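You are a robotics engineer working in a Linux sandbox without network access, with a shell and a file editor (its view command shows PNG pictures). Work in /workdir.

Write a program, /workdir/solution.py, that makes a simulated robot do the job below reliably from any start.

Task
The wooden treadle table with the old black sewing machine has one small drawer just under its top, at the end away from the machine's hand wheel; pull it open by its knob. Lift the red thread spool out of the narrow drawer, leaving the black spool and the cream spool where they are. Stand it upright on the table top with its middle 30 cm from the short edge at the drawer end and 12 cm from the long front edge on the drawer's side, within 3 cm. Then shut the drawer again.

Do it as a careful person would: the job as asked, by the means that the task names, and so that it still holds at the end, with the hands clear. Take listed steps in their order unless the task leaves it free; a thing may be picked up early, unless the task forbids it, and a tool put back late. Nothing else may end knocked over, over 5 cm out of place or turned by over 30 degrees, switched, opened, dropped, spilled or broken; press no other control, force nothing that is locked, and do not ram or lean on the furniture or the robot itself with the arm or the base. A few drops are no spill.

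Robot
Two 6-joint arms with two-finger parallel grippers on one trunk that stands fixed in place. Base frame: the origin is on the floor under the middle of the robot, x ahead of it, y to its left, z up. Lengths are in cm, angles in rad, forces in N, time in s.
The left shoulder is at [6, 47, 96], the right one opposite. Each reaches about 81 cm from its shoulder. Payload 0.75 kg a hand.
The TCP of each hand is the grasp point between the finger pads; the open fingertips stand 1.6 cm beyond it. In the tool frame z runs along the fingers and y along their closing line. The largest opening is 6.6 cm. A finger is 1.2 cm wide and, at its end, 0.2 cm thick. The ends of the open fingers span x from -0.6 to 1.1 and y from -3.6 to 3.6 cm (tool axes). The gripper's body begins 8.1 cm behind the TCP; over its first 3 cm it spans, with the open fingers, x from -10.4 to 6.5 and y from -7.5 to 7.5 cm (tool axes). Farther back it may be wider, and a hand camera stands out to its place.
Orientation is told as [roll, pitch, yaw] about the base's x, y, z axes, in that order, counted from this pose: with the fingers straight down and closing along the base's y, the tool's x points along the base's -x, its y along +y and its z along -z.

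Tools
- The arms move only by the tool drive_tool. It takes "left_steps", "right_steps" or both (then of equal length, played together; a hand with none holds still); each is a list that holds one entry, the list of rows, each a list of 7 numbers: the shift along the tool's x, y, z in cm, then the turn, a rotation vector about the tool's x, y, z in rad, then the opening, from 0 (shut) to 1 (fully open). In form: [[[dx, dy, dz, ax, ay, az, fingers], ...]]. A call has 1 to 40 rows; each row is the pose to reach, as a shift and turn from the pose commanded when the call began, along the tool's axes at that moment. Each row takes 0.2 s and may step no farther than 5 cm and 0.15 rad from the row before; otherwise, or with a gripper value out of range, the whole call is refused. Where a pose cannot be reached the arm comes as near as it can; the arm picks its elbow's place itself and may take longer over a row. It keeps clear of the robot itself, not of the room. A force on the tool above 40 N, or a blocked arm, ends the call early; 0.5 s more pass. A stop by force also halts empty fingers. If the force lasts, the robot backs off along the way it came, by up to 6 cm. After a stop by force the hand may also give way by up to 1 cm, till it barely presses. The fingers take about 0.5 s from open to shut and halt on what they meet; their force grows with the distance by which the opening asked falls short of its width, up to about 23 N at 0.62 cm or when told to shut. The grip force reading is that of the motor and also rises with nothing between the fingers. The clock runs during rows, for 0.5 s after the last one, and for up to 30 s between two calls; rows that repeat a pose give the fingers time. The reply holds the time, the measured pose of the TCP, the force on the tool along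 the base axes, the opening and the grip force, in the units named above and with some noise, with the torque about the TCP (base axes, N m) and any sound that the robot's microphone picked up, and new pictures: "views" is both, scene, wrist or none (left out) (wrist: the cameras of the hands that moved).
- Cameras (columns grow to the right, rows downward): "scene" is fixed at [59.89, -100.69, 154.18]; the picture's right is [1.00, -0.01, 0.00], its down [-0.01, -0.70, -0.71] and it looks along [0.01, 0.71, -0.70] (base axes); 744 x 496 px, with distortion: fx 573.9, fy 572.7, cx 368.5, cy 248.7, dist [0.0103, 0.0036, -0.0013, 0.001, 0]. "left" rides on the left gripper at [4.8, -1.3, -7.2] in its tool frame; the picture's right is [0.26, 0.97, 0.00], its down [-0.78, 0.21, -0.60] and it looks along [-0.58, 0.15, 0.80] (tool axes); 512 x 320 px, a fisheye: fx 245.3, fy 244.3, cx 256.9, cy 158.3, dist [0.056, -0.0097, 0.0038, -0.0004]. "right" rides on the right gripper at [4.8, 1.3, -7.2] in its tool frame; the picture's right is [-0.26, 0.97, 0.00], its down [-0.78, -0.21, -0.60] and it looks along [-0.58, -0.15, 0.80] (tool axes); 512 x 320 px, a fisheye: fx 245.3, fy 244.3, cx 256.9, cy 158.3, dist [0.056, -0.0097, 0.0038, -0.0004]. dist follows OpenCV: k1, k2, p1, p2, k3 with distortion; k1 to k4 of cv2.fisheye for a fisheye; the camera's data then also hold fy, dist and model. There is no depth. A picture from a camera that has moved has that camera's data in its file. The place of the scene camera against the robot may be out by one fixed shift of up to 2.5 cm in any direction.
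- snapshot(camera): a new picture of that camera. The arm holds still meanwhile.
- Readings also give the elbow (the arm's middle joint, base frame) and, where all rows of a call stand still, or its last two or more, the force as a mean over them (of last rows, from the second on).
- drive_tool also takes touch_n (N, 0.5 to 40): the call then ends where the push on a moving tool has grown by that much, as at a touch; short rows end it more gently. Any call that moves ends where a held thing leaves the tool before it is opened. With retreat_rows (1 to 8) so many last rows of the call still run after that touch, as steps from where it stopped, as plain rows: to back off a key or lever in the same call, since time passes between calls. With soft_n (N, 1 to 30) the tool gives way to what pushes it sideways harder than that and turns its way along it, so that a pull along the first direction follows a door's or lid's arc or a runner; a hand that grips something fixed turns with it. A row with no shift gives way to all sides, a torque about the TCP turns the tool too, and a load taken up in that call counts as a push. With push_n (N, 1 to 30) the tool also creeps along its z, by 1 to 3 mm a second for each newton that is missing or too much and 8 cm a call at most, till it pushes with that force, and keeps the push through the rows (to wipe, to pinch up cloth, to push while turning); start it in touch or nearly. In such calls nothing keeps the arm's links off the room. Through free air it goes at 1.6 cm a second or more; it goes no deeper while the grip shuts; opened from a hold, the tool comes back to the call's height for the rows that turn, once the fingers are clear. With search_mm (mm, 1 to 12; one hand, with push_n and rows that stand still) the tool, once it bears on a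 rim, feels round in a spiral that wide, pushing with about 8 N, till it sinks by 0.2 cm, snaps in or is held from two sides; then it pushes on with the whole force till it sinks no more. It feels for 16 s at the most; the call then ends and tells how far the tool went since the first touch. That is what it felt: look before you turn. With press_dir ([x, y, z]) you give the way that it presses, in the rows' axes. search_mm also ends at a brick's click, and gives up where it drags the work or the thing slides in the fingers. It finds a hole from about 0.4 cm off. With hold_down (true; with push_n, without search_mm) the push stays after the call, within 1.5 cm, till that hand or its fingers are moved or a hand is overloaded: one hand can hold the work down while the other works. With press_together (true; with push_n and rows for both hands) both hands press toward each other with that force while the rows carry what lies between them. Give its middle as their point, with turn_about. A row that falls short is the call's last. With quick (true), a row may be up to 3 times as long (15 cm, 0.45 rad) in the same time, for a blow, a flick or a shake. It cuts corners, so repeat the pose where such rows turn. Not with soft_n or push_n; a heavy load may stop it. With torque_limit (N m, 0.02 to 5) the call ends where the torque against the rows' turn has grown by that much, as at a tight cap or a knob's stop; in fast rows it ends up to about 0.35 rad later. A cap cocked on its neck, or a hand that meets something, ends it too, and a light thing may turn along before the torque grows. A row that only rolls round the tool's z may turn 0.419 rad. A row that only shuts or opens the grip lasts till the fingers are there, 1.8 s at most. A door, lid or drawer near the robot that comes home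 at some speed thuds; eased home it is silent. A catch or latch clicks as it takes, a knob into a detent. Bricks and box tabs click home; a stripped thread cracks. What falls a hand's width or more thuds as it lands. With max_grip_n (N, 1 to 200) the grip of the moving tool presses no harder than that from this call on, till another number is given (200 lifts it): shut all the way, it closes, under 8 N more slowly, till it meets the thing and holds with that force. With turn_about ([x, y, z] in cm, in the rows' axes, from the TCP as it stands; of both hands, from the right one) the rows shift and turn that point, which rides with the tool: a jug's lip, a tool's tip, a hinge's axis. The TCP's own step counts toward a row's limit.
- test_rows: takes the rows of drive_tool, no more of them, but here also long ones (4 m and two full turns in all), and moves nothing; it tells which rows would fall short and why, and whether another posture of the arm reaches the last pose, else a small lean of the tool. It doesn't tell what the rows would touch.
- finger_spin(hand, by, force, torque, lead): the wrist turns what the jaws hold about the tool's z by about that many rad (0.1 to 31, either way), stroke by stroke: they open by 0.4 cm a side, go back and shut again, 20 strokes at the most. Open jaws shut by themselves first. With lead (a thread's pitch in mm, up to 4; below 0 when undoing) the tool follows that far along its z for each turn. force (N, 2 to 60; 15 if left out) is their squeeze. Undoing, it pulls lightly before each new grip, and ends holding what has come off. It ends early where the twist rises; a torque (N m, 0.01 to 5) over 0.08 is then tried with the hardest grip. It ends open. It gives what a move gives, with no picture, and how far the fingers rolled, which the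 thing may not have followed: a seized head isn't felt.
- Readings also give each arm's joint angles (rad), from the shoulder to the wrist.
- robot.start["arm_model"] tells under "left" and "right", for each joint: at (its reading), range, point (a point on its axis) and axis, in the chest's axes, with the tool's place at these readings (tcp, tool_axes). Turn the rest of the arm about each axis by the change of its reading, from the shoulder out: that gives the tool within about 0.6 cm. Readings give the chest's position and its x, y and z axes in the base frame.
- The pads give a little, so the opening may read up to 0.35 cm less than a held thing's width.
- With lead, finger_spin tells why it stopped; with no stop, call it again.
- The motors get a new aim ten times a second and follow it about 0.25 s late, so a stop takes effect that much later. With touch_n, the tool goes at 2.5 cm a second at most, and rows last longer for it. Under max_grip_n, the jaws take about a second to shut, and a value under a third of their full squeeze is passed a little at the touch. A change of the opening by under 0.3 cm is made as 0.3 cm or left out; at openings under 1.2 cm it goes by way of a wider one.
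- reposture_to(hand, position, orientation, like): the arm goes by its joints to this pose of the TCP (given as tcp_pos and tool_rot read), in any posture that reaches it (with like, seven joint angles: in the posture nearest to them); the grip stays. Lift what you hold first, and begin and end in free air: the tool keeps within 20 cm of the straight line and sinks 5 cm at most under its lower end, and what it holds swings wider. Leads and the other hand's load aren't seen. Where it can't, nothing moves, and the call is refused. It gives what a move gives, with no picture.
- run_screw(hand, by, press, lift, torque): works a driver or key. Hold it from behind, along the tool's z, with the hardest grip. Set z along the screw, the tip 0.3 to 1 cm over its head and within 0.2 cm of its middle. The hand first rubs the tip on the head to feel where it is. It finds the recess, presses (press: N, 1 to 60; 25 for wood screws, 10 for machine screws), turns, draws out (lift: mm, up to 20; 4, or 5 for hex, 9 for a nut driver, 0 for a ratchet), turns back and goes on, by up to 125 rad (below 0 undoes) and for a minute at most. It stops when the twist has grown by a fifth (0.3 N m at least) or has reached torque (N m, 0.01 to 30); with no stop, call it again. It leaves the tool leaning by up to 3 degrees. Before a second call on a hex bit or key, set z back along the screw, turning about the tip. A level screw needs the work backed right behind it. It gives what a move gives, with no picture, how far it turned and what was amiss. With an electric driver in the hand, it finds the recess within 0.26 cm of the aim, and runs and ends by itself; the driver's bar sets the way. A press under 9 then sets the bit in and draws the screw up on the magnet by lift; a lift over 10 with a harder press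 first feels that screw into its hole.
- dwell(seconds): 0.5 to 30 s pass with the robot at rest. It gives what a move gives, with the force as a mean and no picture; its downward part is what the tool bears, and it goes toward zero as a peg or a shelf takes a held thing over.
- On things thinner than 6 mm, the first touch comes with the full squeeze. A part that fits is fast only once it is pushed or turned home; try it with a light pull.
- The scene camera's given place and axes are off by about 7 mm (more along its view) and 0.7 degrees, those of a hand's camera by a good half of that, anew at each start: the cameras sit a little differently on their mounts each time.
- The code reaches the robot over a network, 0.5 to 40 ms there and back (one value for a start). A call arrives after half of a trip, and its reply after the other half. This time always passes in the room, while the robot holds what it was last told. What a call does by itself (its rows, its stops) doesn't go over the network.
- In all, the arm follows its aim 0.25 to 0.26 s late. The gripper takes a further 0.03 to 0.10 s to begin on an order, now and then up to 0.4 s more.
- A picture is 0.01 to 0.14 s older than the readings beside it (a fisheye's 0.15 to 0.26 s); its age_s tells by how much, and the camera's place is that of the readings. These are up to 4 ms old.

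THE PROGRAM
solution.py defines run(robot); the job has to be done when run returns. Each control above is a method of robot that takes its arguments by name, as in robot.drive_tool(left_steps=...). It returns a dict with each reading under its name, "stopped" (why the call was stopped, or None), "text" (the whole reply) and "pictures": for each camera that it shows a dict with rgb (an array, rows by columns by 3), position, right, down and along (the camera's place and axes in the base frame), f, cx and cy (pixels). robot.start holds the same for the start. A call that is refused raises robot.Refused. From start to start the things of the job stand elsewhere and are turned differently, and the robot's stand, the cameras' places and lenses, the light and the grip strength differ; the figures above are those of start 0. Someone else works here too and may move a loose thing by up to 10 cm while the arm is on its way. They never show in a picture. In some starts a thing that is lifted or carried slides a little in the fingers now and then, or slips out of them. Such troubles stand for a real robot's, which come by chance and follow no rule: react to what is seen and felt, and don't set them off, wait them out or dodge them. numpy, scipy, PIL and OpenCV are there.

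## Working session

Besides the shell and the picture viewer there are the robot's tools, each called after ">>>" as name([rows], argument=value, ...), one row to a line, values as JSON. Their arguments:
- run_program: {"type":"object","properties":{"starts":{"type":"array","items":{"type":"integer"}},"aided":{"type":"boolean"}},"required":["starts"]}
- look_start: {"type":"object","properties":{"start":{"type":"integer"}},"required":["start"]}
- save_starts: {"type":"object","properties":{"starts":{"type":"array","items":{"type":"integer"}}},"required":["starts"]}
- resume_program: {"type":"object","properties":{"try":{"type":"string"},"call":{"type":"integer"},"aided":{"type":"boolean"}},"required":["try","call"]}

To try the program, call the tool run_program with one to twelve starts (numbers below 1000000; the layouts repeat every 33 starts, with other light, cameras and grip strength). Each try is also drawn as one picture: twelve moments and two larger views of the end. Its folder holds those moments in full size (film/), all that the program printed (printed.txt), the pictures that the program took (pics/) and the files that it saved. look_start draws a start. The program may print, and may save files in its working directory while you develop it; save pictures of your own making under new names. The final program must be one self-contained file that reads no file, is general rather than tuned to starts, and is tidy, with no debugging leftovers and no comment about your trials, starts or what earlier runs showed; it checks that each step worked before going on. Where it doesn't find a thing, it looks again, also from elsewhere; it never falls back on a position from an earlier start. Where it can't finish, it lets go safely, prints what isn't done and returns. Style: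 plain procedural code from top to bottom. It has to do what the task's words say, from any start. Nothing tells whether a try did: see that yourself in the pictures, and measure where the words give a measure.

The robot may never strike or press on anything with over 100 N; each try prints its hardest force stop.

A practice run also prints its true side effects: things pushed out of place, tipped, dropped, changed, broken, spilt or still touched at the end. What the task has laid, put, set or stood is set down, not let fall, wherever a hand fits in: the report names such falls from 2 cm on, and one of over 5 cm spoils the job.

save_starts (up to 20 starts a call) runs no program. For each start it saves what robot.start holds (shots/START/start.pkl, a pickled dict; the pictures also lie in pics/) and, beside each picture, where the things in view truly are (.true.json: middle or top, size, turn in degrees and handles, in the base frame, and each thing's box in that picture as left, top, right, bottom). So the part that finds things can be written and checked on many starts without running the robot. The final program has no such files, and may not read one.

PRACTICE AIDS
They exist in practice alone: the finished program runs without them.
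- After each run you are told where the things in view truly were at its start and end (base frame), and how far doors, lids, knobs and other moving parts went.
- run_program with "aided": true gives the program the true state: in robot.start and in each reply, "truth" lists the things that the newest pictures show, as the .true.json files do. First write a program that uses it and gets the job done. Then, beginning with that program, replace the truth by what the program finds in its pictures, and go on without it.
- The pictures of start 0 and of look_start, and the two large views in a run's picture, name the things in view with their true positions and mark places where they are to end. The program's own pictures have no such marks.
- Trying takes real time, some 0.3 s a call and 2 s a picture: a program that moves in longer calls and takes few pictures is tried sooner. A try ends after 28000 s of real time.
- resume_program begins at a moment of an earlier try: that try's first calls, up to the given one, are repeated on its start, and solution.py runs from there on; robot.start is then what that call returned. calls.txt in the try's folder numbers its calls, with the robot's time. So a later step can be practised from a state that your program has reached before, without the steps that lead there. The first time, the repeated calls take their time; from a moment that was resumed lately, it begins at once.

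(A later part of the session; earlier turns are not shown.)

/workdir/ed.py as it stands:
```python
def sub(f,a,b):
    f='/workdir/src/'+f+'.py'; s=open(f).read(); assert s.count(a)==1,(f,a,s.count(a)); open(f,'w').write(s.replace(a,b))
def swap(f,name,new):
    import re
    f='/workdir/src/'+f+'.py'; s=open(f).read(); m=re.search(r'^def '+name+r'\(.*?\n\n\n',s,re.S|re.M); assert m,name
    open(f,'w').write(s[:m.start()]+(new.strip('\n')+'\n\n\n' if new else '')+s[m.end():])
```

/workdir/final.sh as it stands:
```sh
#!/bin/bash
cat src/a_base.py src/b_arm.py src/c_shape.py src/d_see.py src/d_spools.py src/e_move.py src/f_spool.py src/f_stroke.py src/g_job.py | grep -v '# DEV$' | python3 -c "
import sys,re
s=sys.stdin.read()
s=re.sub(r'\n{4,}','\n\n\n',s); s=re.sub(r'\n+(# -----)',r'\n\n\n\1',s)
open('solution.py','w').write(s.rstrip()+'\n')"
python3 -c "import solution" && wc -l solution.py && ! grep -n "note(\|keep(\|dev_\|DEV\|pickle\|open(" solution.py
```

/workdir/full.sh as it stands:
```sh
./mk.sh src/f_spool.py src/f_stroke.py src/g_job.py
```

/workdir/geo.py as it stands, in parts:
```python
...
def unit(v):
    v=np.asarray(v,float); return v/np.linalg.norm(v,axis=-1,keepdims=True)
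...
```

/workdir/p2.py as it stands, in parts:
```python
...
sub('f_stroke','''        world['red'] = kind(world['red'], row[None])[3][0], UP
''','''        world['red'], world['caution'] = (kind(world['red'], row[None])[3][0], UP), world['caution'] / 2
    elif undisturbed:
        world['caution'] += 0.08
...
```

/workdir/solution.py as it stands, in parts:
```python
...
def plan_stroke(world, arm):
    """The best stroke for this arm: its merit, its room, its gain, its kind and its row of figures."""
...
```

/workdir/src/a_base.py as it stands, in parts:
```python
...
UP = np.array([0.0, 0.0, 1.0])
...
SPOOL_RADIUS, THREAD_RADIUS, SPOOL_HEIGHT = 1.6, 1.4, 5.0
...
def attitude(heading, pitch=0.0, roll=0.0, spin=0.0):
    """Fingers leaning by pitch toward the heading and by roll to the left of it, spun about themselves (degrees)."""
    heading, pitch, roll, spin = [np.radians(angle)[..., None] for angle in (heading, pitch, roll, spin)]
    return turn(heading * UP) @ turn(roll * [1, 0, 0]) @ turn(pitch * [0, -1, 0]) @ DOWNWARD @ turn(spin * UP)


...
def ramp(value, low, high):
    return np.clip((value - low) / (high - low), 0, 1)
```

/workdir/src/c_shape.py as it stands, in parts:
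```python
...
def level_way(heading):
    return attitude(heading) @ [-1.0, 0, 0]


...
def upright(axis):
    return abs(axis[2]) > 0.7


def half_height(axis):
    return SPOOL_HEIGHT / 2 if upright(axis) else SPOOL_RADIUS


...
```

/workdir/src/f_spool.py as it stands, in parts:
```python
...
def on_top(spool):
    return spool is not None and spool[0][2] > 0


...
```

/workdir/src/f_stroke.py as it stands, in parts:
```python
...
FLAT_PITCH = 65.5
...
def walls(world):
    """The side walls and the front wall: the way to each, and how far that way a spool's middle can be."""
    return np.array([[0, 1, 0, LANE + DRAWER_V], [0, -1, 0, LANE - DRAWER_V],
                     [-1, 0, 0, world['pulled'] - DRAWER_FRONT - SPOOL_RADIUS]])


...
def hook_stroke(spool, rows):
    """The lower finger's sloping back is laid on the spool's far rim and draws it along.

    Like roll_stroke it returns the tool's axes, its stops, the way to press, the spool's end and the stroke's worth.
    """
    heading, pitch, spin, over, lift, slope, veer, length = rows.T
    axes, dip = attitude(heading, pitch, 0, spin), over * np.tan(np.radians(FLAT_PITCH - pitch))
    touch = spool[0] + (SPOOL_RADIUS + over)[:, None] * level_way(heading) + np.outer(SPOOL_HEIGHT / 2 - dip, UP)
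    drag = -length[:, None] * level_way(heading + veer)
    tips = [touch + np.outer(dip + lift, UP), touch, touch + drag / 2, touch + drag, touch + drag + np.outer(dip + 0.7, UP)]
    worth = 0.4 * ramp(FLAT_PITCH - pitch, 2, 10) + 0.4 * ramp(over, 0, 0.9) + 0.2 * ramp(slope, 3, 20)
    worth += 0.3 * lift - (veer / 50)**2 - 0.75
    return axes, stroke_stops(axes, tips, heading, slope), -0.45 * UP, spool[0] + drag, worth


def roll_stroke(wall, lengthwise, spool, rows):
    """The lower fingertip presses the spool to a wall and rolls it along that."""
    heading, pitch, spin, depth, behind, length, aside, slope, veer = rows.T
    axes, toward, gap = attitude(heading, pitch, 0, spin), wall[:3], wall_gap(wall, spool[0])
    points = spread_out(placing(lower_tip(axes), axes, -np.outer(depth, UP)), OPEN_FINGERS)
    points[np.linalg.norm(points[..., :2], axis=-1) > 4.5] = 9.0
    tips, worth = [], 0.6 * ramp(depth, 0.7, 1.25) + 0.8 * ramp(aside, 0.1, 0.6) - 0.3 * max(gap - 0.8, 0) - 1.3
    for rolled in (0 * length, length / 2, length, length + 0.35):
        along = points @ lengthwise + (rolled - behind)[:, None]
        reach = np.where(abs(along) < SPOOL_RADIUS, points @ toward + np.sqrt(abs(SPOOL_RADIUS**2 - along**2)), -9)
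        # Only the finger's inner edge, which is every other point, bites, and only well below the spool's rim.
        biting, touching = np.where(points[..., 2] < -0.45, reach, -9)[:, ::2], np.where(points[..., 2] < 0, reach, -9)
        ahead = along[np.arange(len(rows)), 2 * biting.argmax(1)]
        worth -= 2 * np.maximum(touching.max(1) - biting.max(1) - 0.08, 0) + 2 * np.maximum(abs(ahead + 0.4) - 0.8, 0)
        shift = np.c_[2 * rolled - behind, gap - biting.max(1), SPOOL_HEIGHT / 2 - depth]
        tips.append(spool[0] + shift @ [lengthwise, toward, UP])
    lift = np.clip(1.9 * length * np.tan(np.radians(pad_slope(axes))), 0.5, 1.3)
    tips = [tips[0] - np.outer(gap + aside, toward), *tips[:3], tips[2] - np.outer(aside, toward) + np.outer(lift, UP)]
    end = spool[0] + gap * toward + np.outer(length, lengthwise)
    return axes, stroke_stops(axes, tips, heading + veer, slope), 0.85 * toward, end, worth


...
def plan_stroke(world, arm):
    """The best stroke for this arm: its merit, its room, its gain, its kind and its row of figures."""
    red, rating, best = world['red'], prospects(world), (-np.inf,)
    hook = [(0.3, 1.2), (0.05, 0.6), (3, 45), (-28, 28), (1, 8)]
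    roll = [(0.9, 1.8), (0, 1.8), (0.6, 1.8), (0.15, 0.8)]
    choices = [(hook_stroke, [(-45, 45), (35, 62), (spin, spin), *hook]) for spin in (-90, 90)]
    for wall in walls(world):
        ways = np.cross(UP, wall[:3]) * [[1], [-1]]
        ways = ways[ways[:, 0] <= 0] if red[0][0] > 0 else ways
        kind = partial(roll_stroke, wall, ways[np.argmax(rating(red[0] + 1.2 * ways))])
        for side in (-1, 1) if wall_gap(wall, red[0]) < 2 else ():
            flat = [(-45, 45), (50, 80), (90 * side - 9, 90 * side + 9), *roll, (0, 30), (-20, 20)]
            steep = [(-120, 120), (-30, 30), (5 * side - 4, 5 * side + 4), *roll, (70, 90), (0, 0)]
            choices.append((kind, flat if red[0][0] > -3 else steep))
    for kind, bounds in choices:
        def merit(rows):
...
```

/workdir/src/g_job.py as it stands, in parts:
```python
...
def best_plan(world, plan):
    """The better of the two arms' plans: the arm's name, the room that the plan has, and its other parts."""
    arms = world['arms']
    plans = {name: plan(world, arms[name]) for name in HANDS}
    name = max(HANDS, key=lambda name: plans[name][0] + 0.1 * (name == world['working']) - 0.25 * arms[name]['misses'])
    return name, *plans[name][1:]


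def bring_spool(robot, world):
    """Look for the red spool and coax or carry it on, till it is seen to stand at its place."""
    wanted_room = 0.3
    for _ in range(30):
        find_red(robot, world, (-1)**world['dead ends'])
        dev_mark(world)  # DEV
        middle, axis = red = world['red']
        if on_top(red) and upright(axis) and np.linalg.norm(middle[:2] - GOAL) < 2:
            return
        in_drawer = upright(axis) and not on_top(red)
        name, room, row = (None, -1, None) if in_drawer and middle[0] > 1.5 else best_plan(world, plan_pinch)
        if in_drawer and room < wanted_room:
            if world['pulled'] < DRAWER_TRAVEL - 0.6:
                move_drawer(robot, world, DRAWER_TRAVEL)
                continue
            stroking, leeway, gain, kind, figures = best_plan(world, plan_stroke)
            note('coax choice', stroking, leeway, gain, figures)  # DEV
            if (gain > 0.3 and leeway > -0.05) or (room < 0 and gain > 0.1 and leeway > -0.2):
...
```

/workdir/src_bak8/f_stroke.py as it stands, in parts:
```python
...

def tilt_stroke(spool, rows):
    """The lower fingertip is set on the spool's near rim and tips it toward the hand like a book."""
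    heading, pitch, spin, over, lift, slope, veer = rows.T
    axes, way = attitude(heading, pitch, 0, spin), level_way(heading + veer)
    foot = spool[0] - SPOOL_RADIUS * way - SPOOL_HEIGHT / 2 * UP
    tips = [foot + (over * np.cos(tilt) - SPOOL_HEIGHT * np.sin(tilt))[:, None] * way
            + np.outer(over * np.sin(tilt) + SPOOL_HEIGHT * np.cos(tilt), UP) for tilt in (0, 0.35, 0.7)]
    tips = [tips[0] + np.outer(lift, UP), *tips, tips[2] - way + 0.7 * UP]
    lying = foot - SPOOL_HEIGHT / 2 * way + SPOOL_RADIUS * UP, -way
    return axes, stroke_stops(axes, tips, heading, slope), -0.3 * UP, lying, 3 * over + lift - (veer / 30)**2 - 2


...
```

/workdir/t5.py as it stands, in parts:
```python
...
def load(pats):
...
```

```bash
cd /workdir && ls runs/*/marks.pkl 2>/dev/null | wc -l; ls runs/*/marks.pkl | tail -5; ls -d runs/* | awk -F'start' '$2%33==22'; ls runs/062_start319; sed -n 1,45p src/a_base.py; grep -n "pinched\|carried\|red on top\|stand plan\|in hand" runs/074_start1072/notes.txt runs/074_start1105/notes.txt runs/074_start716/notes.txt runs/074_start683/notes.txt | cut -d: -f1,3- | cut -c14-190
```

```text
38
runs/068_start419/marks.pkl
runs/071_start601/marks.pkl
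runs/072_start610/marks.pkl
runs/073_start601/marks.pkl
runs/073_start634/marks.pkl
runs/014_start22
runs/031_start22
runs/038_start22
runs/043_start55
runs/044_start55
runs/045_start55
runs/046_start121
runs/047_start121
runs/054_start121
runs/055_start121
runs/056_start121
runs/057_start121
runs/058_start121
runs/059_start121
runs/060_start154
runs/060_start187
runs/060_start220
runs/060_start88
runs/062_start319
calls.txt
film.png
log.pkl
notes.txt
printed.txt
solution.py
"""Take the red spool out of the treadle table's drawer, stand it on the top and shut the drawer.

Lengths are in cm. The table's frame has its origin at the top's front corner at the drawer end,
u runs into the table, v along the front edge (away from the table) and w up.
A pose is a pair (position, rotation matrix).
"""
from contextlib import suppress
from functools import partial

import cv2
import numpy as np
from scipy.ndimage import grey_dilation, map_coordinates
from scipy.spatial.transform import Rotation

HANDS = ('left', 'right')
UP = np.array([0.0, 0.0, 1.0])
DOWNWARD = np.diag([-1.0, 1.0, -1.0])

# The table, its drawer (when shut) and a spool.
TABLE_HEIGHT, TABLE_DEPTH, TABLE_LENGTH, TOP_THICKNESS = 76.0, 44.0, 76.0, 2.0
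VENEER_INSET = 0.69
DRAWER_V, DRAWER_TRAVEL = -11.38, 22.5
KNOB, KNOB_RADIUS = np.array([-0.2, DRAWER_V, -7.45]), 1.1
PANEL = np.array([[1.86, DRAWER_V - 5.72, -10.35], [2.8, DRAWER_V + 5.72, -2.3]])
WALL_OUTER, WALL_INNER, WALL_TOP, WALL_BOTTOM, DRAWER_FLOOR = 5.07, 4.57, -4.03, -9.82, -9.3
DRAWER_FRONT, DRAWER_BACK = 3.44, 31.0
SPOOL_RADIUS, THREAD_RADIUS, SPOOL_HEIGHT = 1.6, 1.4, 5.0
STANDING_LEVEL = DRAWER_FLOOR + SPOOL_HEIGHT / 2
GOAL = np.array([12.0, -30.0])


# ---------------------------------------------------------------- poses and cameras

def unit(v):
    v = np.asarray(v, float)
    return v / (np.linalg.norm(v, axis=-1, keepdims=True) + 1e-12)


def turn(vector):
    return Rotation.from_rotvec(vector).as_matrix()


def turn_of(matrix):
    return Rotation.from_matrix(matrix).as_rotvec()

t1072/notes.txt:[255] pinched 3.06
t1072/notes.txt:[258] in hand [0.53, 0.0, 0.77] [-0.3, 0.0, -0.95] [-0.04, 0.04, 0.01, -0.02] 32.83 [30.75]
t1072/notes.txt:[258] stand plan [5.0, -10.0] [0.11, -0.26, -0.96] ease 1.66 axis [0.0, -0.0, 1.0]
t1072/notes.txt:[259] carried [4.76, -9.64, 3.34] 3.06 1.0
t1072/notes.txt:[260] in hand [0.44, 0.04, 0.8] [-0.28, 0.0, -0.96] [-0.0, -0.0, 0.0, -0.0] 32.59 [32.21]
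t1072/notes.txt:[260] stand plan [8.0, -10.0] [0.11, -0.25, -0.96] ease 1.7 axis [-0.0, 0.0, 1.0]
t1072/notes.txt:[261] carried [7.97, -10.03, 3.39] 3.06 1.0
t1072/notes.txt:[262] in hand [0.42, 0.03, 0.8] [-0.28, 0.0, -0.96] [-0.0, 0.0, 0.01, 0.0] 32.77 [32.89]
t1072/notes.txt:[262] stand plan [8.0, -10.0] [0.11, -0.25, -0.96] ease 1.64 axis [-0.0, 0.0, 1.0]
t1072/notes.txt:[273] red on top [8.41, -10.07, 2.5, 0.0, 0.0, 1.0, 56.4, 27.41]
t1072/notes.txt:[301] pinched 2.96
t1072/notes.txt:[304] in hand [0.34, 0.0, 0.47] [-0.79, -0.0, -0.61] [0.08, -0.13, -0.01, 0.01] 16.84 [13.56]
t1072/notes.txt:[304] stand plan [12.0, -30.0] [0.59, 0.53, -0.6] ease 1.74 axis [-0.0, -0.0, 1.0]
t1072/notes.txt:[305] carried [12.0, -30.01, 3.68] 2.96 1.0
t1072/notes.txt:[306] in hand [0.44, -0.13, 0.44] [-0.8, 0.0, -0.6] [0.0, -0.0, -0.0, -0.0] 18.33 [18.36]
t1072/notes.txt:[306] stand plan [12.0, -30.0] [0.59, 0.53, -0.6] ease 1.74 axis [0.0, -0.0, 1.0]
t1072/notes.txt:[318] red on top [12.2, -30.16, 2.5, 0.0, 0.0, 1.0, 77.39, 31.57]
t1072/notes.txt:[363] red on top [12.14, -30.04, 2.5, 0.0, 0.0, 1.0, 71.63, 28.84]
t1105/notes.txt:[258] pinched 3.05
t1105/notes.txt:[261] in hand [0.89, -0.0, 2.19] [-0.55, 0.0, -0.84] [0.04, 0.07, 0.08, -0.03] 37.1 [34.87]
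t1105/notes.txt:[261] stand plan [8.0, -14.0] [0.11, -0.51, -0.85] ease 2.7 axis [-0.0, -0.0, 1.0]
t1105/notes.txt:[262] carried [8.03, -13.9, 3.51] 3.05 1.0
t1105/notes.txt:[263] in hand [0.86, 0.07, 2.31] [-0.52, 0.0, -0.85] [-0.01, -0.0, -0.0, 0.02] 39.44 [39.1]
t1105/notes.txt:[263] stand plan [5.0, -18.0] [0.22, -0.49, -0.84] ease 1.84 axis [0.0, 0.0, 1.0]
t1105/notes.txt:[264] carried [4.83, -18.02, 3.57] 3.05 1.0
t1105/notes.txt:[265] in hand [0.89, 0.07, 2.29] [-0.54, 0.0, -0.84] [0.0, 0.0, 0.0, 0.0] 38.54 [38.5]
t1105/notes.txt:[265] stand plan [5.0, -18.0] [0.22, -0.49, -0.84] ease 1.8 axis [-0.0, -0.0, 1.0]
t1105/notes.txt:[276] red on top [4.9, -18.2, 2.5, 0.0, 0.0, 1.0, 67.01, 29.5]
t1105/notes.txt:[289] red on top [8.14, -23.73, 2.5, 0.0, 0.0, 1.0, 70.87, 29.97]
t1105/notes.txt:[308] pinched 2.97
t1105/notes.txt:[311] in hand [0.35, -0.0, 0.4] [-0.81, 0.0, -0.58] [-0.15, 0.05, -0.1, -0.0] 19.17 [18.27]
t1105/notes.txt:[311] stand plan [12.0, -30.0] [0.7, -0.41, -0.59] ease 1.56 axis [-0.0, 0.0, 1.0]
t1105/notes.txt:[312] carried [11.86, -30.11, 3.36] 2.97 1.0
t1105/notes.txt:[313] in hand [0.2, 0.05, 0.3] [-0.81, 0.0, -0.59] [0.0, -0.01, -0.0, 0.0] 19.03 [19.0]
t1105/notes.txt:[313] stand plan [12.0, -30.0] [0.7, -0.41, -0.58] ease 1.45 axis [0.0, 0.0, 1.0]
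t1105/notes.txt:[324] red on top [11.94, -30.17, 2.5, 0.0, 0.0, 1.0, 74.51, 30.18]
t1105/notes.txt:[370] red on top [11.87, -30.1, 2.5, 0.0, 0.0, 1.0, 71.47, 28.29]
t716/notes.txt:[177] pinched 2.97
t716/notes.txt:[180] in hand [0.37, 0.0, 0.66] [-0.35, -0.0, -0.94] [-0.18, 0.1, 0.05, -0.01] 35.1 [27.37]
t716/notes.txt:[180] stand plan [5.0, -10.0] [0.25, -0.23, -0.94] ease 1.7 axis [0.0, -0.0, 1.0]
t716/notes.txt:[181] carried [5.07, -10.11, 3.57] 2.97 1.0
t716/notes.txt:[182] in hand [0.17, 0.1, 0.71] [-0.34, 0.0, -0.94] [0.01, -0.01, 0.05, -0.0] 33.15 [32.64]
t716/notes.txt:[182] stand plan [5.0, -10.0] [0.25, -0.23, -0.94] ease 1.66 axis [-0.0, -0.0, 1.0]
t716/notes.txt:[193] red on top [4.94, -9.97, 2.5, 0.0, 0.0, 1.0, 40.05, 14.83]
t716/notes.txt:[217] pinched 5.6
t716/notes.txt:[223] red on top [5.0, -9.9, 2.5, 0.0, 0.0, 1.0, 66.94, 26.84]
t716/notes.txt:[241] pinched 2.99
t716/notes.txt:[244] in hand [0.0, -0.0, 0.57] [-0.62, -0.0, -0.78] [-0.11, 0.09, -0.25, -0.0] 25.08 [15.49]
t716/notes.txt:[244] stand plan [12.0, -30.0] [0.54, 0.31, -0.79] ease 1.34 axis [0.0, 0.0, 1.0]
t716/notes.txt:[245] carried [11.97, -29.6, 4.04] 2.99 1.0
t716/notes.txt:[246] in hand [-0.11, 0.09, 0.32] [-0.62, 0.0, -0.79] [0.02, -0.02, -0.01, -0.0] 23.98 [23.85]
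t716/notes.txt:[246] stand plan [12.0, -30.0] [0.53, 0.31, -0.79] ease 1.34 axis [0.0, -0.0, 1.0]
t716/notes.txt:[258] red on top [12.46, -29.27, 2.5, 0.0, 0.0, 1.0, 19.09, 12.9]
t716/notes.txt:[307] red on top [12.41, -29.51, 2.5, 0.0, 0.0, 1.0, 40.58, 17.04]
t683/notes.txt:[178] pinched 2.98
t683/notes.txt:[181] in hand [0.29, 0.0, 0.61] [-0.31, -0.0, -0.95] [-0.09, 0.08, -0.06, -0.0] 33.57 [30.72]
t683/notes.txt:[181] stand plan [5.0, -10.0] [0.27, -0.16, -0.95] ease 1.53 axis [-0.0, 0.0, 1.0]
t683/notes.txt:[182] carried [4.77, -9.91, 3.36] 2.98 1.0
t683/notes.txt:[183] in hand [0.21, 0.08, 0.55] [-0.31, 0.0, -0.95] [0.08, -0.01, 0.24, -0.01] 33.42 [19.38]
t683/notes.txt:[183] stand plan [5.0, -10.0] [0.26, -0.15, -0.95] ease 1.46 axis [-0.0, 0.0, 1.0]
t683/notes.txt:[194] red on top [4.89, -9.67, 2.5, 0.0, 0.0, 1.0, 9.42, 2.3]
t683/notes.txt:[208] red on top [10.34, -9.13, 2.5, 0.0, 0.0, 1.0, 71.95, 32.12]
t683/notes.txt:[236] pinched 2.79
t683/notes.txt:[239] in hand [0.28, 0.0, 0.43] [-0.82, -0.0, -0.57] [0.08, -0.0, 0.05, 0.07] 18.94 [18.88]
t683/notes.txt:[239] stand plan [12.0, -30.0] [0.75, 0.43, -0.51] ease 1.17 axis [-0.0, -0.0, 1.0]
t683/notes.txt:[240] carried [12.15, -29.62, 4.38] 2.79 1.0
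t683/notes.txt:[241] in hand [0.45, -0.0, 0.33] [-0.86, 0.0, -0.51] [0.0, -0.05, -0.01, 0.03] 20.86 [20.24]
t683/notes.txt:[241] stand plan [12.0, -30.0] [0.76, 0.44, -0.48] ease 0.79 axis [-0.0, -0.0, 1.0]
t683/notes.txt:[252] red on top [12.28, -29.5, 2.5, 0.0, 0.0, 1.0, 26.76, 15.85]
t683/notes.txt:[305] red on top [12.38, -29.51, 2.5, 0.0, 0.0, 1.0, 58.21, 28.56]
```

```bash
cd /workdir && ./final.sh && cp solution.py final_v2.py && cp -r src src_bak12 && ./full.sh; for m in runs/*/marks.pkl; do echo -n "$m " | awk -F'[/]' '{split($2,a,"start"); printf "%s(L%d) ",$2,a[2]%33}'; done; echo; head -c 2500 runs/062_start319/notes.txt; echo; grep -n "coax choice\|standing\|pressed\|dragged\|feel" runs/062_start319/notes.txt | cut -c1-170 | head -30; cat src/e_move.py | sed -n 1,260p
```

```text
1728 solution.py
021_start1(L1) 021_start12(L12) 021_start14(L14) 021_start19(L19) 021_start8(L8) 029_start30(L30) 031_start16(L16) 031_start22(L22) 035_start10(L10) 035_start3(L3) 035_start7(L7) 039_start15(L15) 039_start20(L20) 039_start26(L26) 039_start27(L27) 039_start31(L31) 041_start37(L4) 045_start55(L22) 052_start110(L11) 052_start267(L3) 054_start121(L22) 055_start121(L22) 056_start121(L22) 059_start121(L22) 060_start88(L22) 061_start300(L3) 061_start304(L7) 061_start306(L9) 061_start307(L10) 061_start308(L11) 062_start317(L20) 062_start322(L25) 066_start320(L23) 068_start419(L23) 071_start601(L7) 072_start610(L16) 073_start601(L7) 073_start634(L7) 
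[2] table 0.87
[2] slide plan right 10.0
[3] vantage [-15.0, -15.0, 23.0] seen 1.0 ease 5.02 swing 0.56 z [0.21, 0.54, -0.81]
[3] path right [-8.63, -11.69, 17.84] lack 0.0
[5] look right x [1.93, 0.47, 0.84, 2.83, -1.63, -2.3, 0.04] share 0.94 sd [0.11, 0.42, 0.27] pulled 0.04 chi 2.78
[5] vantage [-13.0, -8.0, 18.0] seen 0.95 ease 4.11 swing 0.69 z [0.34, 0.24, -0.91]
[5] path right [-6.36, -7.8, 13.43] lack 0.0
[7] look right x [-0.03, 0.03, -0.22, -0.5, 0.72, 0.16, 0.01] share 0.84 sd [0.1, 0.22, 0.21] pulled 0.06 chi 1.56
[7] slide plan right 7.54
[7] path right [-4.29, -11.38, -3.0] lack 0.0
[9] look right x [0.06, -0.36, -0.02, -0.71, 0.87, -0.2, 0.01] share 0.62 sd [0.16, 0.15, 0.14] pulled 0.06 chi 2.31
[11] at knob [0.0, -0.18, -0.07, 0.0, -0.0, -0.0]
[12] knob 2.07 [0.03, -0.14, -0.08, -0.0, 0.0, -0.0]
[13]   slid 0.8 0.56 2.07 [14.8, 17.1, -15.1] 
[14]   slid 6.52 6.27 2.07 [11.5, 17.1, -16.1] 
[15]   slid 6.82 6.66 2.07 [11.3, 14.3, -15.4] 
[16]   slid 7.12 6.78 2.07 [10.7, 15.1, -16.0] 
[17]   slid 7.42 7.1 2.07 [12.2, 17.7, -16.8] 
[18]   slid 7.72 7.45 2.07 [12.5, 18.2, -15.9] 
[23] look right x [0.01, -0.02, -0.12, -0.18, 0.4, 0.23, 0.14] share 0.76 sd [0.23, 0.16, 0.12] pulled 7.65 chi 0.83
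[23] slide plan right 20.85
[23] slide plan right 20.85
[23] path right [-10.12, -16.34, -4.92] lack 0.0
[26] look right x [-0.02, 0.18, 0.02, 0.09, 0.06, -0.33, -0.01] share 0.75 sd [0.22, 0.1, 0.12] pulled 7.64 chi 0.57
[28] at knob [-0.05, -0.01, -0.04, 0.0, 0.0, -0.01]
[29] knob 2.11 [-0.02, 0.04, 0.05, 0.01, -0.0, -0.0]
[30]   slid 0.8 0.81 2.11 [12.7, 15.0, -18.1] 
[31]   slid 12.0 11.84 2.11 [9.7, 13.6, -22.6] 
[32]   slid 12.3 12.08 2.11 [8.7, 13.1, -0.2] 
[33]   slid 12.6 12.46 2.11 [9.9, 12.1, -0.2] 
[34]   slid 12.9 12.67 2.11 [9.1, 13.0, 0.2] 
[35]   slid 13.2 13.0 2.11 [9.3, 14.1, 0.1] 
[40] look right x [-0.05, 0.06, -0.19, -0.05, 0.12, -0.49, -0.07] share 0.68 sd [0.24, 0.06, 0.1] pulled 20.56 chi 1.27
[40] slide plan right 22.5
[40] slide plan right 22.5
[40] path right [-21.05, -17.14, -5.58] lack 0.0
[42] look right x [0.02, -0.0, -0.12, 0.11, -0.05, -0.23, -0.01] share 0.73 sd [0.23, 0.05, 0.09] pulled 20.56 chi 0.41
[44] at knob [0.16, -0.01, 0.08, 0.01, 0.01, -0.01]
[45] knob 2.14 [0.17, -0.04, 0.01, 0.0, 0.01, -0.01]
[46]   slid 0.8 0.46 2.14 [10.1, 14.1, 0.5] 
[47]   slid 1.1 0.85 2.14 [8.0, 13.0, -16.9] 
[48]   slid 1.4 1.21 2.14 [7.0, 13.5, -0.2] 
[49]   slid 1.7 1.36 2.14 [6.6, 11.9, -0.3] 
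[50]   slid 2.0 1.69 2.14 [8.8, 15.0
60:[65] standing [-10.04, -12.93, 53.01, 0.13] [6.01, -9.11, 36.0, 39.11] [1.97, -12.89, 46.61, -6.08]
71:[65] coax choice right -0.35 0.48 [10.31, 55.56, -90.02, 1.21, 0.85, 0.9, 0.66, 15.58, 4.2]
84:[73] standing [-10.09, -12.96, 50.69, -0.85] [5.91, -9.02, 39.82, 39.85] [1.89, -12.87, 51.98, -5.7]
95:[73] coax choice right -0.36 0.6 [10.95, 55.26, -89.98, 1.24, 0.92, 0.97, 0.64, 13.41, 13.26]
108:[81] standing [-10.06, -12.9, 55.09, -0.08] [6.0, -9.06, 35.39, 37.93] [1.96, -12.87, 45.31, -5.85]
119:[81] coax choice right -0.34 0.5 [10.59, 56.02, -89.95, 1.16, 0.86, 0.89, 0.68, 14.62, 11.1]
132:[89] standing [-10.08, -12.89, 48.21, -1.01] [5.9, -9.07, 41.09, 39.22] [1.9, -12.84, 58.51, -5.87]
143:[89] coax choice right -0.36 0.54 [11.11, 55.07, -89.97, 1.25, 0.9, 0.93, 0.74, 10.45, 15.9]
156:[97] standing [-10.05, -12.93, 54.64, -0.15] [5.98, -9.17, 36.62, 39.95] [1.91, -12.84, 44.7, -5.85]
167:[97] coax choice right -0.36 0.4 [10.67, 55.1, -90.0, 1.25, 0.81, 0.85, 0.67, 12.13, 20.0]
180:[105] standing [-10.05, -12.9, 51.07, -0.61] [5.94, -9.07, 38.19, 37.72] [1.94, -12.87, 55.21, -5.73]
191:[105] coax choice right -0.35 0.53 [10.71, 55.56, -90.03, 1.21, 0.92, 0.93, 0.63, 15.24, 10.37]
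# ---------------------------------------------------------------- knowing where the hands are

# What the looks estimate: the table's place and heading, the drawer's pull, and each arm's joint offsets.
PULL, OFFSETS = 4, {'left': slice(5, 11), 'right': slice(11, 17)}
FIRST_DOUBT = np.array([2.5, 2.5, 0.3, 0.012, 0.1] + [0.02, 0.018, 0.025, 0.04, 0.035, 0.035] * 2)


def new_arm(robot, name):
    arm = {'name': name, 'lag': USUAL_LAG.copy(), 'opening': FULL_OPENING, 'held': None, 'rest': np.zeros(6), 'misses': 0}
    pic = robot.start['pictures'][name]
    take_readings(arm, robot.start)
    arm['mount'] = arm['given mount'] = chain(inverse(arm['read']), camera_pose(pic))
    arm['first view'] = new_view(pic)
    arm['brightest'] = arm['first view']['channels']
    cover_fingers(arm['first view'], arm['mount'], FULL_OPENING)
    anchor(robot, arm, robot.start)
    return arm


def table_pose(state):
    return state[:3], turn(state[3] * UP)


def modelled_pose(state, name, joints):
    table, (position, axes) = table_pose(state), forward(name, joints + state[OFFSETS[name]])
    return (position - table[0]) @ table[1], table[1].T @ axes


def pose_at(world, arm, joints):
    """Where the tool truly is in the table's frame at these readings; 'rest' is what the model leaves over."""
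    return nudge(modelled_pose(world['state'], arm['name'], joints), arm['rest'])


def tool_pose(world, arm):
    return pose_at(world, arm, arm['joints'])


def readings_for(world, arm, poses):
    """The joint readings at which the tool has these stacked poses."""
    table, (positions, axes) = table_pose(world['state']), nudge(poses, -arm['rest'])
    joints, spare = joints_for(arm['name'], (carry(table, positions), table[1] @ axes))
    joints[:, 2] += 0.05 * np.minimum(spare - 0.3, 0)
    return joints - world['state'][OFFSETS[arm['name']]]


def set_pull(world, pulled, doubt):
    world['pulled'] = world['state'][PULL] = float(np.clip(pulled, 0, DRAWER_TRAVEL))
    world['covariance'][PULL, :] = world['covariance'][:, PULL] = 0
    world['covariance'][PULL, PULL] = doubt**2


def look(robot, world, arm):
    """Fit a picture from the hand to the furniture, and learn from it where things are.

    Returns the view, with the camera's pose and whether the picture fitted.
    """
    name, state = arm['name'], world['state']
    view = new_view(robot.snapshot(camera=name)['pictures'][name])
    if arm['width'] > FULL_OPENING - 0.03:
        # The fingers are dark, so their outline is clearest in the brightest of all such pictures.
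        arm['brightest'] = np.maximum(arm['brightest'], view['channels'])
        arm['mount'] = fit_mount(dict(view, channels=arm['brightest']), arm['given mount'])
    cover_fingers(view, arm['mount'], arm['width'])

    def eye_at(guess):
        return chain(modelled_pose(guess, name, arm['joints']), arm['mount'])

    eye, covariance = eye_at(state), world['covariance']
    covariance[OFFSETS[name], OFFSETS[name]] += 0.002**2 * np.eye(6)
    slopes = np.array([np.r_[difference(eye_at(state + 1e-4 * e), eye) / 1e-4, e[PULL]] for e in np.eye(len(state))]).T
    expected = np.diag(np.square([0.2] * 3 + [0.008] * 3 + [1e-3]))
    expected += slopes @ covariance @ slopes.T
    sure = expected[0, 0] < 1
    x, share, spread = fit_view(world, view, eye, expected, 12 if sure else 50)
    note('look', name, 'x', x * [1, 1, 1, 57, 57, 57, 1], 'share', share, 'sd', np.sqrt(np.diag(spread))[:3], 'pulled', world['pulled'] + x[6], 'chi', x @ np.linalg.solve(expected, x))  # DEV
    keep(kind='look', hand=name, eye=nudge(eye, x), mount=arm['mount'], share=share, pulled=world['pulled'] + x[6], read=arm['read'], joints=arm['joints'], spread=spread, width=arm['width'], others=list(world['others']), spool=world['red'], state=state.copy(), covariance=covariance.copy(), prior=eye)  # DEV
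    view['fits'], view['eye'] = share > (0.33 if sure else 0.5), chain(tool_pose(world, arm), arm['mount'])
    if not view['fits']:
        return view
    gain = covariance @ slopes.T @ np.linalg.inv(expected)
    state += gain @ x
    covariance -= gain @ (expected - spread) @ gain.T
    world['pulled'] = state[PULL]
    view['eye'] = nudge(eye, x)
    arm['rest'] = difference(chain(view['eye'], inverse(arm['mount'])), modelled_pose(state, name, arm['joints']))
    return view


# ---------------------------------------------------------------- moving about the table

ATTITUDES = np.array([attitude(heading, pitch, roll) for heading in range(-90, 91, 15)
                      for pitch in range(-30, 61, 10) for roll in range(-45, 46, 15)])


def shifted(pose, shift):
    return pose[0] + shift, pose[1]


def raised(pose, height):
    return shifted(pose, max(height - pose[0][2], 0) * UP)


def placing(point, axes, target):
    """The tool pose with these axes that has this point of the tool at the target."""
    return np.asarray(target, float) - (axes @ np.asarray(point, float)[..., None])[..., 0], axes


def stack(poses):
    return np.array([pose[0] for pose in poses]), np.array([pose[1] for pose in poses])


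def way_through(start, stops, step=3.0):
    poses = []
    for stop in stops:
        poses += between(poses[-1] if poses else start, stop, step)
    return stack(poses)


def go(robot, world, arm, stops, step=3.0, learn=3.0):
    """Move the tool along straight lines through these poses."""
    return follow(robot, arm, readings_for(world, arm, way_through(tool_pose(world, arm), stops, step)), learn)


def settle(robot, world, arm, pose, within=0.15, tries=3, learn=3.0):
    for _ in range(tries):
        if np.linalg.norm(difference(pose, tool_pose(world, arm)) * [1, 1, 1, 8, 8, 8]) < within:
            break
        if go(robot, world, arm, [pose], 1.0, learn):
            break


def feel_toward(robot, world, arm, stops, step, give=0.42):
    """Go through these poses in steps, and stop where the hand falls behind. Returns whether it got there.

    The first step is through free air, so a hand that falls behind there is only held by its joints' friction.
    """
    start = tool_pose(world, arm)
    positions, axes = way_through(start, stops, step)
    for index, way in enumerate(unit(np.diff(positions, axis=0, prepend=start[0][None]))):
        pose = positions[index], axes[index]
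        stopped = go(robot, world, arm, [pose], 0.35, 0.3 if index else 3.0)
        if index == 0 and not stopped:
            settle(robot, world, arm, pose, give, 2)
        miss = pose[0] - tool_pose(world, arm)[0]
        note('  feel', pose[0], -miss, arm['force'], (stopped or '')[:40])  # DEV
        if stopped or miss @ way > give or np.linalg.norm(miss) > 2 * give:
            return False
    return True


def set_fingers(robot, arm, opening):
    arm['opening'] = opening
    send(robot, arm, [arm['command']] * 3)


def relax(robot, arm):
    """Stop pressing: command the pose that the tool has."""
    arm['lead'] = arm['lag'].mean(0)
    send(robot, arm, between(arm['command'], forward(arm['name'], arm['joints'] + arm['lead']), 1.0))


def arm_room(world, arm, joints):
    """For each row of readings, the room to the platform and the joints' slack."""
    true = joints + world['state'][OFFSETS[arm['name']]]
    return np.minimum(platform_gap(arm['name'], joints), platform_gap(arm['name'], true)), joint_slack(joints)


def arm_ease(world, arm, poses):
    """One when the arm has just enough room at each of these stacked poses, more when it has more."""
    platform, slack = arm_room(world, arm, readings_for(world, arm, poses))
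    return np.minimum(platform / 1.5, slack / 1.2)


def open_room(world, arm, poses):
    """The room round the empty hand, which is to keep out of the drawer."""
    points = spread_out(poses, hand_points(arm['name'], FULL_OPENING))
    return np.minimum(room_gap(world, points, lid=True), spools_gap(points, [world['red']] if world['red'] else []))


def joint_path(corners, pace=1.0):
    counts = 2 + (abs(np.diff(corners, axis=0)) / [0.05, 0.05, 0.07, 0.11, 0.1, 0.12] / pace).max(1).astype(int)
    return np.vstack([corners[0], *[np.linspace(a, b, n)[1:] for a, b, n in zip(corners, corners[1:], counts)]])


def plan_travel(world, arm, goal):
    """The corners of the joints' path to the goal and its lack of room; two corners are varied till it is clear."""
    here, rng = tool_pose(world, arm), np.random.default_rng(0)
    ends = np.array([arm['joints'], readings_for(world, arm, stack([goal]))[0]])

    def rated(places):
        path = joint_path(np.insert(ends, 1, places, axis=0))
        poses = pose_at(world, arm, path)
        gone = np.r_[0, np.cumsum(np.linalg.norm(np.diff(poses[0], axis=0), axis=1))]
        lack = 0.0
        for wanted, room in zip((2.5, 3.0, 1.0), (open_room(world, arm, poses), *arm_room(world, arm, path))):
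            growing = np.minimum(room[0] + 0.03 * wanted * gone, room[-1] + 0.03 * wanted * (gone[-1] - gone))
            lack += np.square(np.maximum(np.minimum(growing - 0.15, wanted) - room, 0)).sum()
        return lack + 0.001 * len(path), lack, places

    guesses = [[shifted(raised(pose, height), -back * pose[1][:, 2]) for pose in (here, goal)]
               for height in (-20, 1, 5, 10, 18) for back in (0, 4)]
    ways = sorted((rated(readings_for(world, arm, stack(guess))) for guess in guesses), key=lambda each: each[0])
    best = ways[0]
    for way in ways:
        for _ in range(500 if way[1] > 0.03 else 0):
            change = rng.normal(size=(2, 6)) * [0.1, 0.1, 0.12, 0.3, 0.2, 0.3] * rng.uniform(0, 1, (2, 1))**2 * 2
            way = min(way, rated(way[2] + change), key=lambda each: each[0])
        best = min(best, way, key=lambda each: each[0])
        if best[1] < 0.05:
            break
    note('path', arm['name'], goal[0], 'lack', best[1])  # DEV
    return np.insert(ends, 1, best[2], axis=0), best[1]


def travel(robot, world, arm, goal):
    """Go to the goal by a clear way, and more slowly once the arm was held up."""
    for pace in (1.0, 0.5, 0.3, 0.3, 0.3):
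        corners, lack = plan_travel(world, arm, goal)
        if lack > 0.5:
            park(robot, arm)
            continue
        stopped = follow(robot, arm, joint_path(corners, pace))
        note('arrived', np.linalg.norm(forward(arm['name'], corners[-1])[0] - arm['read'][0]), 'TRAVEL STOPPED' * bool(stopped))  # DEV
        if not stopped and np.linalg.norm(forward(arm['name'], corners[-1])[0] - arm['read'][0]) < 3.5:
            return
    raise Unfinished('the arm found no clear way')


def park(robot, arm, outward=40):
    name, (position, axes) = arm['name'], arm['read']
    above = np.r_[position[:2], max(position[2], TABLE_HEIGHT + 16)], axes
    rise = joints_for(name, way_through(arm['read'], [above]))[0]
    parked = joints_for(name, (np.array([32, outward if name == 'left' else -outward, 106.0]), DOWNWARD))[0]
    count = 2 + int(abs(parked - rise[-1]).max() / 0.09)
    follow(robot, arm, np.vstack([rise, np.linspace(rise[-1], parked, count)]))


def look_from(robot, world, arm, eye, sights):
    """Bring the hand's camera to the place eye, turned so that it sees most of these points, and look."""
    poses, view = (eye - ATTITUDES @ arm['mount'][0], ATTITUDES), arm['first view']
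    uv = pixels(view, arm['mount'], (np.asarray(sights) - poses[0][:, None]) @ ATTITUDES)
    seen = (clear_in(view, uv) * (2 + in_picture(view, uv, 35)) / 3).mean(1)
    ease = np.minimum(open_room(world, arm, poses) / 1.5, arm_ease(world, arm, poses))
    swing = abs(readings_for(world, arm, poses) - arm['joints']).max(1)
    best = np.argmax(seen + 2 * np.minimum(ease - 1, 0) + 0.1 * np.minimum(ease, 2) - 0.05 * swing)
    note('vantage', np.array(eye, float), 'seen', seen[best], 'ease', ease[best], 'swing', swing[best], 'z', ATTITUDES[best][:, 2])  # DEV
    if ease[best] < 0.3:
        return None
    arm['opening'] = FULL_OPENING
    travel(robot, world, arm, (poses[0][best], ATTITUDES[best]))
    view = look(robot, world, arm)
    return view if view['fits'] else None


def take_bearings(robot, world, arm):
    """Look at the table's corner from well above, from two sides."""
    sights = [(0, 3, 0), (0, -12, 0), (0, -28, 0), (15, 0, 0), (30, 0, 0), (-6, -11, -7), KNOB - [world['pulled'], 0, 0]]
    fits = 0
    for eye in ((-15, -15, 23), (-13, -8, 18), (-18, -22, 26), (-18, -4, 26)):
        fits += look_from(robot, world, arm, eye, sights) is not None
```

```bash
cd /workdir && cat > s39.py <<'E'
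import pickle,numpy as np,sys
import solution as S
from functools import partial
from multiprocessing import Pool
np.set_printoptions(precision=2,suppress=True,linewidth=190)
marks=pickle.load(open('runs/060_start88/marks.pkl','rb'))
def W(red,cream):
    w={'caution':0.0,'dead ends':0,**pickle.loads(marks[min(marks)])}; w['caution']=0.0
    w['red']=np.r_[red,-6.8],S.UP; w['others']=[(np.r_[cream,-6.8],S.UP),(np.r_[-10.05,-12.9,-6.8],S.UP)]
    return w
def job(a):
    w=W(*a); v,lee,gain,kind,row=S.plan_stroke(w,w['arms']['right'])
    return f"red {a[0]} cream {a[1]} v {v:.2f} lee {lee:.2f} gain {gain:.2f} {row}"
if __name__=='__main__':
  J=[(r,c) for c in ((1.93,-12.88),(1.93,-13.6),(1.93,-14.35),(2.5,-14.35),(3.2,-14.35),(1.0,-14.35)) for r in ((5.97,-9.08),(6.1,-8.45),(5.2,-8.45))]
  for l in Pool(2).imap(job,J): print(l,flush=True)
E
python3 s39.py
```

```text
red (5.97, -9.08) cream (1.93, -12.88) v -2.68 lee -0.25 gain 0.60 [ 2.32 57.87 90.13  0.9   0.42  0.6   0.6   8.98 -1.41]
red (6.1, -8.45) cream (1.93, -12.88) v -2.76 lee -0.24 gain 0.60 [ 2.32 57.88 89.85  0.9   0.27  0.6   0.8  20.65 -0.96]
red (5.2, -8.45) cream (1.93, -12.88) v -1.44 lee 0.05 gain 0.60 [  0.34  59.47 -81.03   0.97   0.06   0.6    0.6    8.91 -13.89]
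red (5.97, -9.08) cream (1.93, -13.6) v -2.54 lee -0.23 gain 0.60 [ 1.85 57.75 89.88  0.9   0.33  0.6   0.6  12.94  5.35]
red (6.1, -8.45) cream (1.93, -13.6) v -1.78 lee 0.00 gain 0.60 [  1.98  61.96 -81.02   0.96   0.05   0.6    0.39  20.48   4.17]
red (5.2, -8.45) cream (1.93, -13.6) v -0.21 lee 0.23 gain 0.60 [-1.96 59.82 98.99  1.17  0.16  0.6   0.6  14.31 -4.6 ]
red (5.97, -9.08) cream (1.93, -14.35) v -1.46 lee 0.01 gain 0.70 [  2.28  60.82 -81.05   1.17   0.16   0.7    0.31  11.8    0.95]
red (6.1, -8.45) cream (1.93, -14.35) v -1.03 lee 0.02 gain 0.60 [  2.59  61.11 -86.     0.96   0.43   0.6    0.52  11.2   -1.12]
red (5.2, -8.45) cream (1.93, -14.35) v 0.23 lee 0.26 gain 0.88 [  2.31  62.68 -81.36   1.3    0.71   0.88   0.6   25.5   -2.03]
red (5.97, -9.08) cream (2.5, -14.35) v -1.03 lee 0.02 gain 0.60 [  3.2   63.5  -81.08   1.01   0.42   0.6    0.41  11.94  -1.24]
red (6.1, -8.45) cream (2.5, -14.35) v -0.46 lee 0.02 gain 0.60 [ 0.93 59.91 99.    1.25  0.26  0.6   0.59 18.56 -5.68]
red (5.2, -8.45) cream (2.5, -14.35) v 0.30 lee 0.26 gain 0.64 [ -1.25  61.16  98.97   1.22   0.56   0.64   0.6   20.72 -19.67]
red (5.97, -9.08) cream (3.2, -14.35) v -1.00 lee 0.00 gain 0.60 [  3.47  59.91 -85.37   1.07   0.43   0.6    0.38  20.52  -7.64]
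red (6.1, -8.45) cream (3.2, -14.35) v -0.13 lee 0.16 gain 0.60 [  2.66  61.04  98.99   1.25   0.34   0.6    0.52  16.17 -19.93]
red (5.2, -8.45) cream (3.2, -14.35) v 0.36 lee 0.23 gain 0.91 [ 0.05 59.65 95.95  1.23  0.75  0.91  0.6  14.7  -1.28]
red (5.97, -9.08) cream (1.0, -14.35) v -2.81 lee -0.24 gain 0.61 [  2.74  58.55  86.62   0.95   0.35   0.61   0.43   0.59 -13.99]
red (6.1, -8.45) cream (1.0, -14.35) v -1.07 lee 0.03 gain 0.60 [  1.15  63.09 -81.     1.15   0.39   0.6    0.51  19.28  -3.48]
red (5.2, -8.45) cream (1.0, -14.35) v -0.19 lee 0.21 gain 0.60 [  2.08  62.49 -81.04   1.16   0.41   0.6    0.6   19.5    1.44]
```

```bash
cd /workdir && cat > /tmp/e.py <<'E'
from ed import *
sub('f_stroke','''    axes, dip = attitude(heading, pitch, 0, spin), over * np.tan(np.radians(FLAT_PITCH - pitch))
    touch = spool[0] + (SPOOL_RADIUS + over)[:, None] * level_way(heading) + np.outer(SPOOL_HEIGHT / 2 - dip, UP)
''','''    axes, dip = attitude(heading, pitch, 0, spin), np.maximum(over, 0) * np.tan(np.radians(FLAT_PITCH - pitch))
    way = level_way(heading)
    to_rim = SPOOL_RADIUS * way if upright(spool[1]) else SPOOL_HEIGHT / 2 * np.outer(way @ spool[1], spool[1])
    touch = spool[0] + to_rim + over[:, None] * way + np.outer(half_height(spool[1]) - dip, UP)
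''')
sub('f_stroke','''def roll_stroke(wall,''','''def tilt_stroke(spool, rows):
    """The fingertip draws the near edge of the spool's top outward, till the spool lies down toward the opening."""
    axes, stops, press, end, worth = hook_stroke(spool, rows)
    return axes, stops, press, spool[0] + 0.15 * (end - spool[0]), worth + ramp(rows[:, 3], -3, -2.3)


def roll_stroke(wall,''')
sub('f_stroke','''    for wall in walls(world):
        ways =''','''    if world['dead ends'] > 1 and upright(red[1]):
        tilt = [(-2.9, -2.0), (0.1, 0.6), (3, 45), (-10, 10), (4, 4)]
        choices += [(tilt_stroke, [(-15, 15), (50, 62), (spin, spin), *tilt]) for spin in (-90, 90)]
    for wall in walls(world) if upright(red[1]) else ():
        ways =''')
sub('f_stroke','''        world['red'], world['caution'] = (kind(world['red'], row[None])[3][0], UP), world['caution'] / 2
''','''        world['red'] = kind(world['red'], row[None])[3][0], world['red'][1]
        world['caution'] /= 2
''')
sub('g_job','in_drawer = upright(axis) and not on_top(red)','in_drawer = not on_top(red)')
E
PYTHONPATH=. python3 /tmp/e.py && ./full.sh && cat > s40.py <<'E'
from s39 import *
def job(a):
    red,axis,de=a; w=W(red[:2],(1.93,-12.88)); w['dead ends']=de; w['red']=np.array(red),S.unit(axis)
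    for x in w['arms'].values(): x.setdefault('misses',0)
    v,lee,gain,kind,row=S.plan_stroke(w,w['arms']['right'])
    out=f"red {red} {axis} {getattr(kind,'__name__','roll')} v {v:.2f} lee {lee:.2f} gain {gain:.2f} {row} end {kind(w['red'],row[None])[3][0]}"
    if red[0]<1.5: out+=f"\n    pinch {S.best_plan(w,S.plan_pinch)}"
    return out
if __name__=='__main__':
  J=[((5.97,-9.08,-6.8),(0,0,1),2),((1.9,-9.1,-7.7),(-1,0,0),0),((3.5,-8.5,-7.7),(-1,0,0),0),((1.9,-9.5,-7.7),(-1,0.1,0),0),((-3,-9.1,-7.7),(-1,0,0),0),((-5.5,-9.1,-7.7),(-1,0,0),0),((-5.5,-8.42,-7.7),(-1,0,0),0),((-5,-10.5,-7.7),(-1,-.3,0),0)]
  for l in Pool(2).imap(job,J): print(l,flush=True)
E
python3 s40.py
```

```text
red (5.97, -9.08, -6.8) (0, 0, 1) tilt_stroke v 0.23 lee 0.00 gain 0.61 [-0.   62.   90.   -2.42  0.1  20.23  2.03  4.  ] end [ 5.37 -9.1  -6.8 ]
red (1.9, -9.1, -7.7) (-1, 0, 0) hook_stroke v 0.24 lee 0.04 gain 2.83 [ 12.6   61.99 -90.     0.54   0.58  30.89   6.77   2.47] end [-0.43 -9.92 -7.7 ]
red (3.5, -8.5, -7.7) (-1, 0, 0) hook_stroke v -0.76 lee -0.19 gain 3.13 [ 5.82 61.72 90.    0.3   0.6  23.63  2.58  2.91] end [ 0.63 -8.92 -7.7 ]
red (1.9, -9.5, -7.7) (-1, 0.1, 0) hook_stroke v 0.13 lee 0.03 gain 2.96 [ 11.74  62.   -90.     0.61   0.6   31.67  -3.21   2.34] end [-0.41 -9.85 -7.7 ]
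red (-3, -9.1, -7.7) (-1, 0, 0) hook_stroke v -4.20 lee -0.60 gain 1.51 [ 22.19  58.47 -90.     0.31   0.6   43.09   9.9    1.75] end [ -4.48 -10.03  -7.7 ]
    pinch ('right', np.float64(0.06249427795410156), array([360.85,  17.81,  23.45,  -0.05,   3.7 ,   0.49,   0.17,   0.14,   6.  ]))
red (-5.5, -9.1, -7.7) (-1, 0, 0) hook_stroke v -3.45 lee -0.18 gain -0.30 [ 45.    49.2  -90.     0.36   0.6   35.55  28.     1.  ] end [ -5.79 -10.06  -7.7 ]
    pinch ('right', np.float64(0.0637134313583374), array([365.81,  16.31,  19.73,   0.08,   3.71,   0.4 ,   0.17,   0.03,   1.02]))
red (-5.5, -8.42, -7.7) (-1, 0, 0) hook_stroke v -0.33 lee -0.03 gain 1.41 [ 45.    49.95 -90.     0.36   0.6   44.98  28.     1.  ] end [-5.79 -9.38 -7.7 ]
    pinch ('right', np.float64(-0.20432233810424805), array([370.  ,  22.79,  25.  ,  -0.29,   3.7 ,   0.4 ,   0.3 ,   0.  ,   1.05]))
red (-5, -10.5, -7.7) (-1, -0.3, 0) hook_stroke v -9.53 lee -0.70 gain -0.92 [  1.17  58.87 -90.     0.37   0.6   34.23  -3.96   8.  ] end [-12.99 -10.11  -7.7 ]
    pinch ('right', np.float64(0.2111523151397705), array([14.09, 16.5 ,  4.58, -0.19,  3.73,  0.4 ,  0.04,  0.  ,  1.44]))
```

>>> run_program(starts=[1012,1045], aided=true)

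```text
start 1012: the program ran to its end; ended at 470 s after 146 calls; force stops 0; side effects: old spool tipped; picture: runs/075_start1012/film.png
truly, at the start (base frame, cm): treadle table drawer middle [59.1, 5.8, 68.4], slid to 0.0 (shut 0.0, open 22.5); treadle table top top [75.5, -16.5, 76.0], turned -70.0 degrees
truly, at the end (base frame, cm): treadle table drawer middle [38.1, -1.8, 68.4], slid to 22.41 (shut 0.0, open 22.5); thread spool middle [48.7, 4.0, 68.3], turned 110.0 degrees; treadle table top top [75.5, -16.5, 76.0], turned -70.0 degrees
truly, parts that move: treadle table drawer slides from 0 (shut) to 225 (open) mm: 0 at the start, 0 to 224.2 on the way, 224.1 at the end
Stopped because there is no room to take the red spool. Not done: stand the red spool at its place; shut the drawer.

start 1045: the program ran to its end; ended at 2128 s after 1051 calls; force stops 0; side effects: old spool tipped; picture: runs/075_start1045/film.png
truly, at the start (base frame, cm): treadle table drawer middle [59.1, 5.8, 68.4], slid to 0.0 (shut 0.0, open 22.5); treadle table top top [75.5, -16.5, 76.0], turned -70.0 degrees
truly, at the end (base frame, cm): treadle table drawer middle [38.0, -1.8, 68.4], slid to 22.49 (shut 0.0, open 22.5); thread spool middle [48.2, 4.0, 68.2], turned 109.0 degrees; treadle table top top [75.5, -16.5, 76.0], turned -70.0 degrees
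truly, parts that move: treadle table drawer slides from 0 (shut) to 225 (open) mm: 0 at the start, 0 to 225 on the way, 224.9 at the end
Stopped because the red spool did not get to its place. Not done: stand the red spool at its place; shut the drawer.
```

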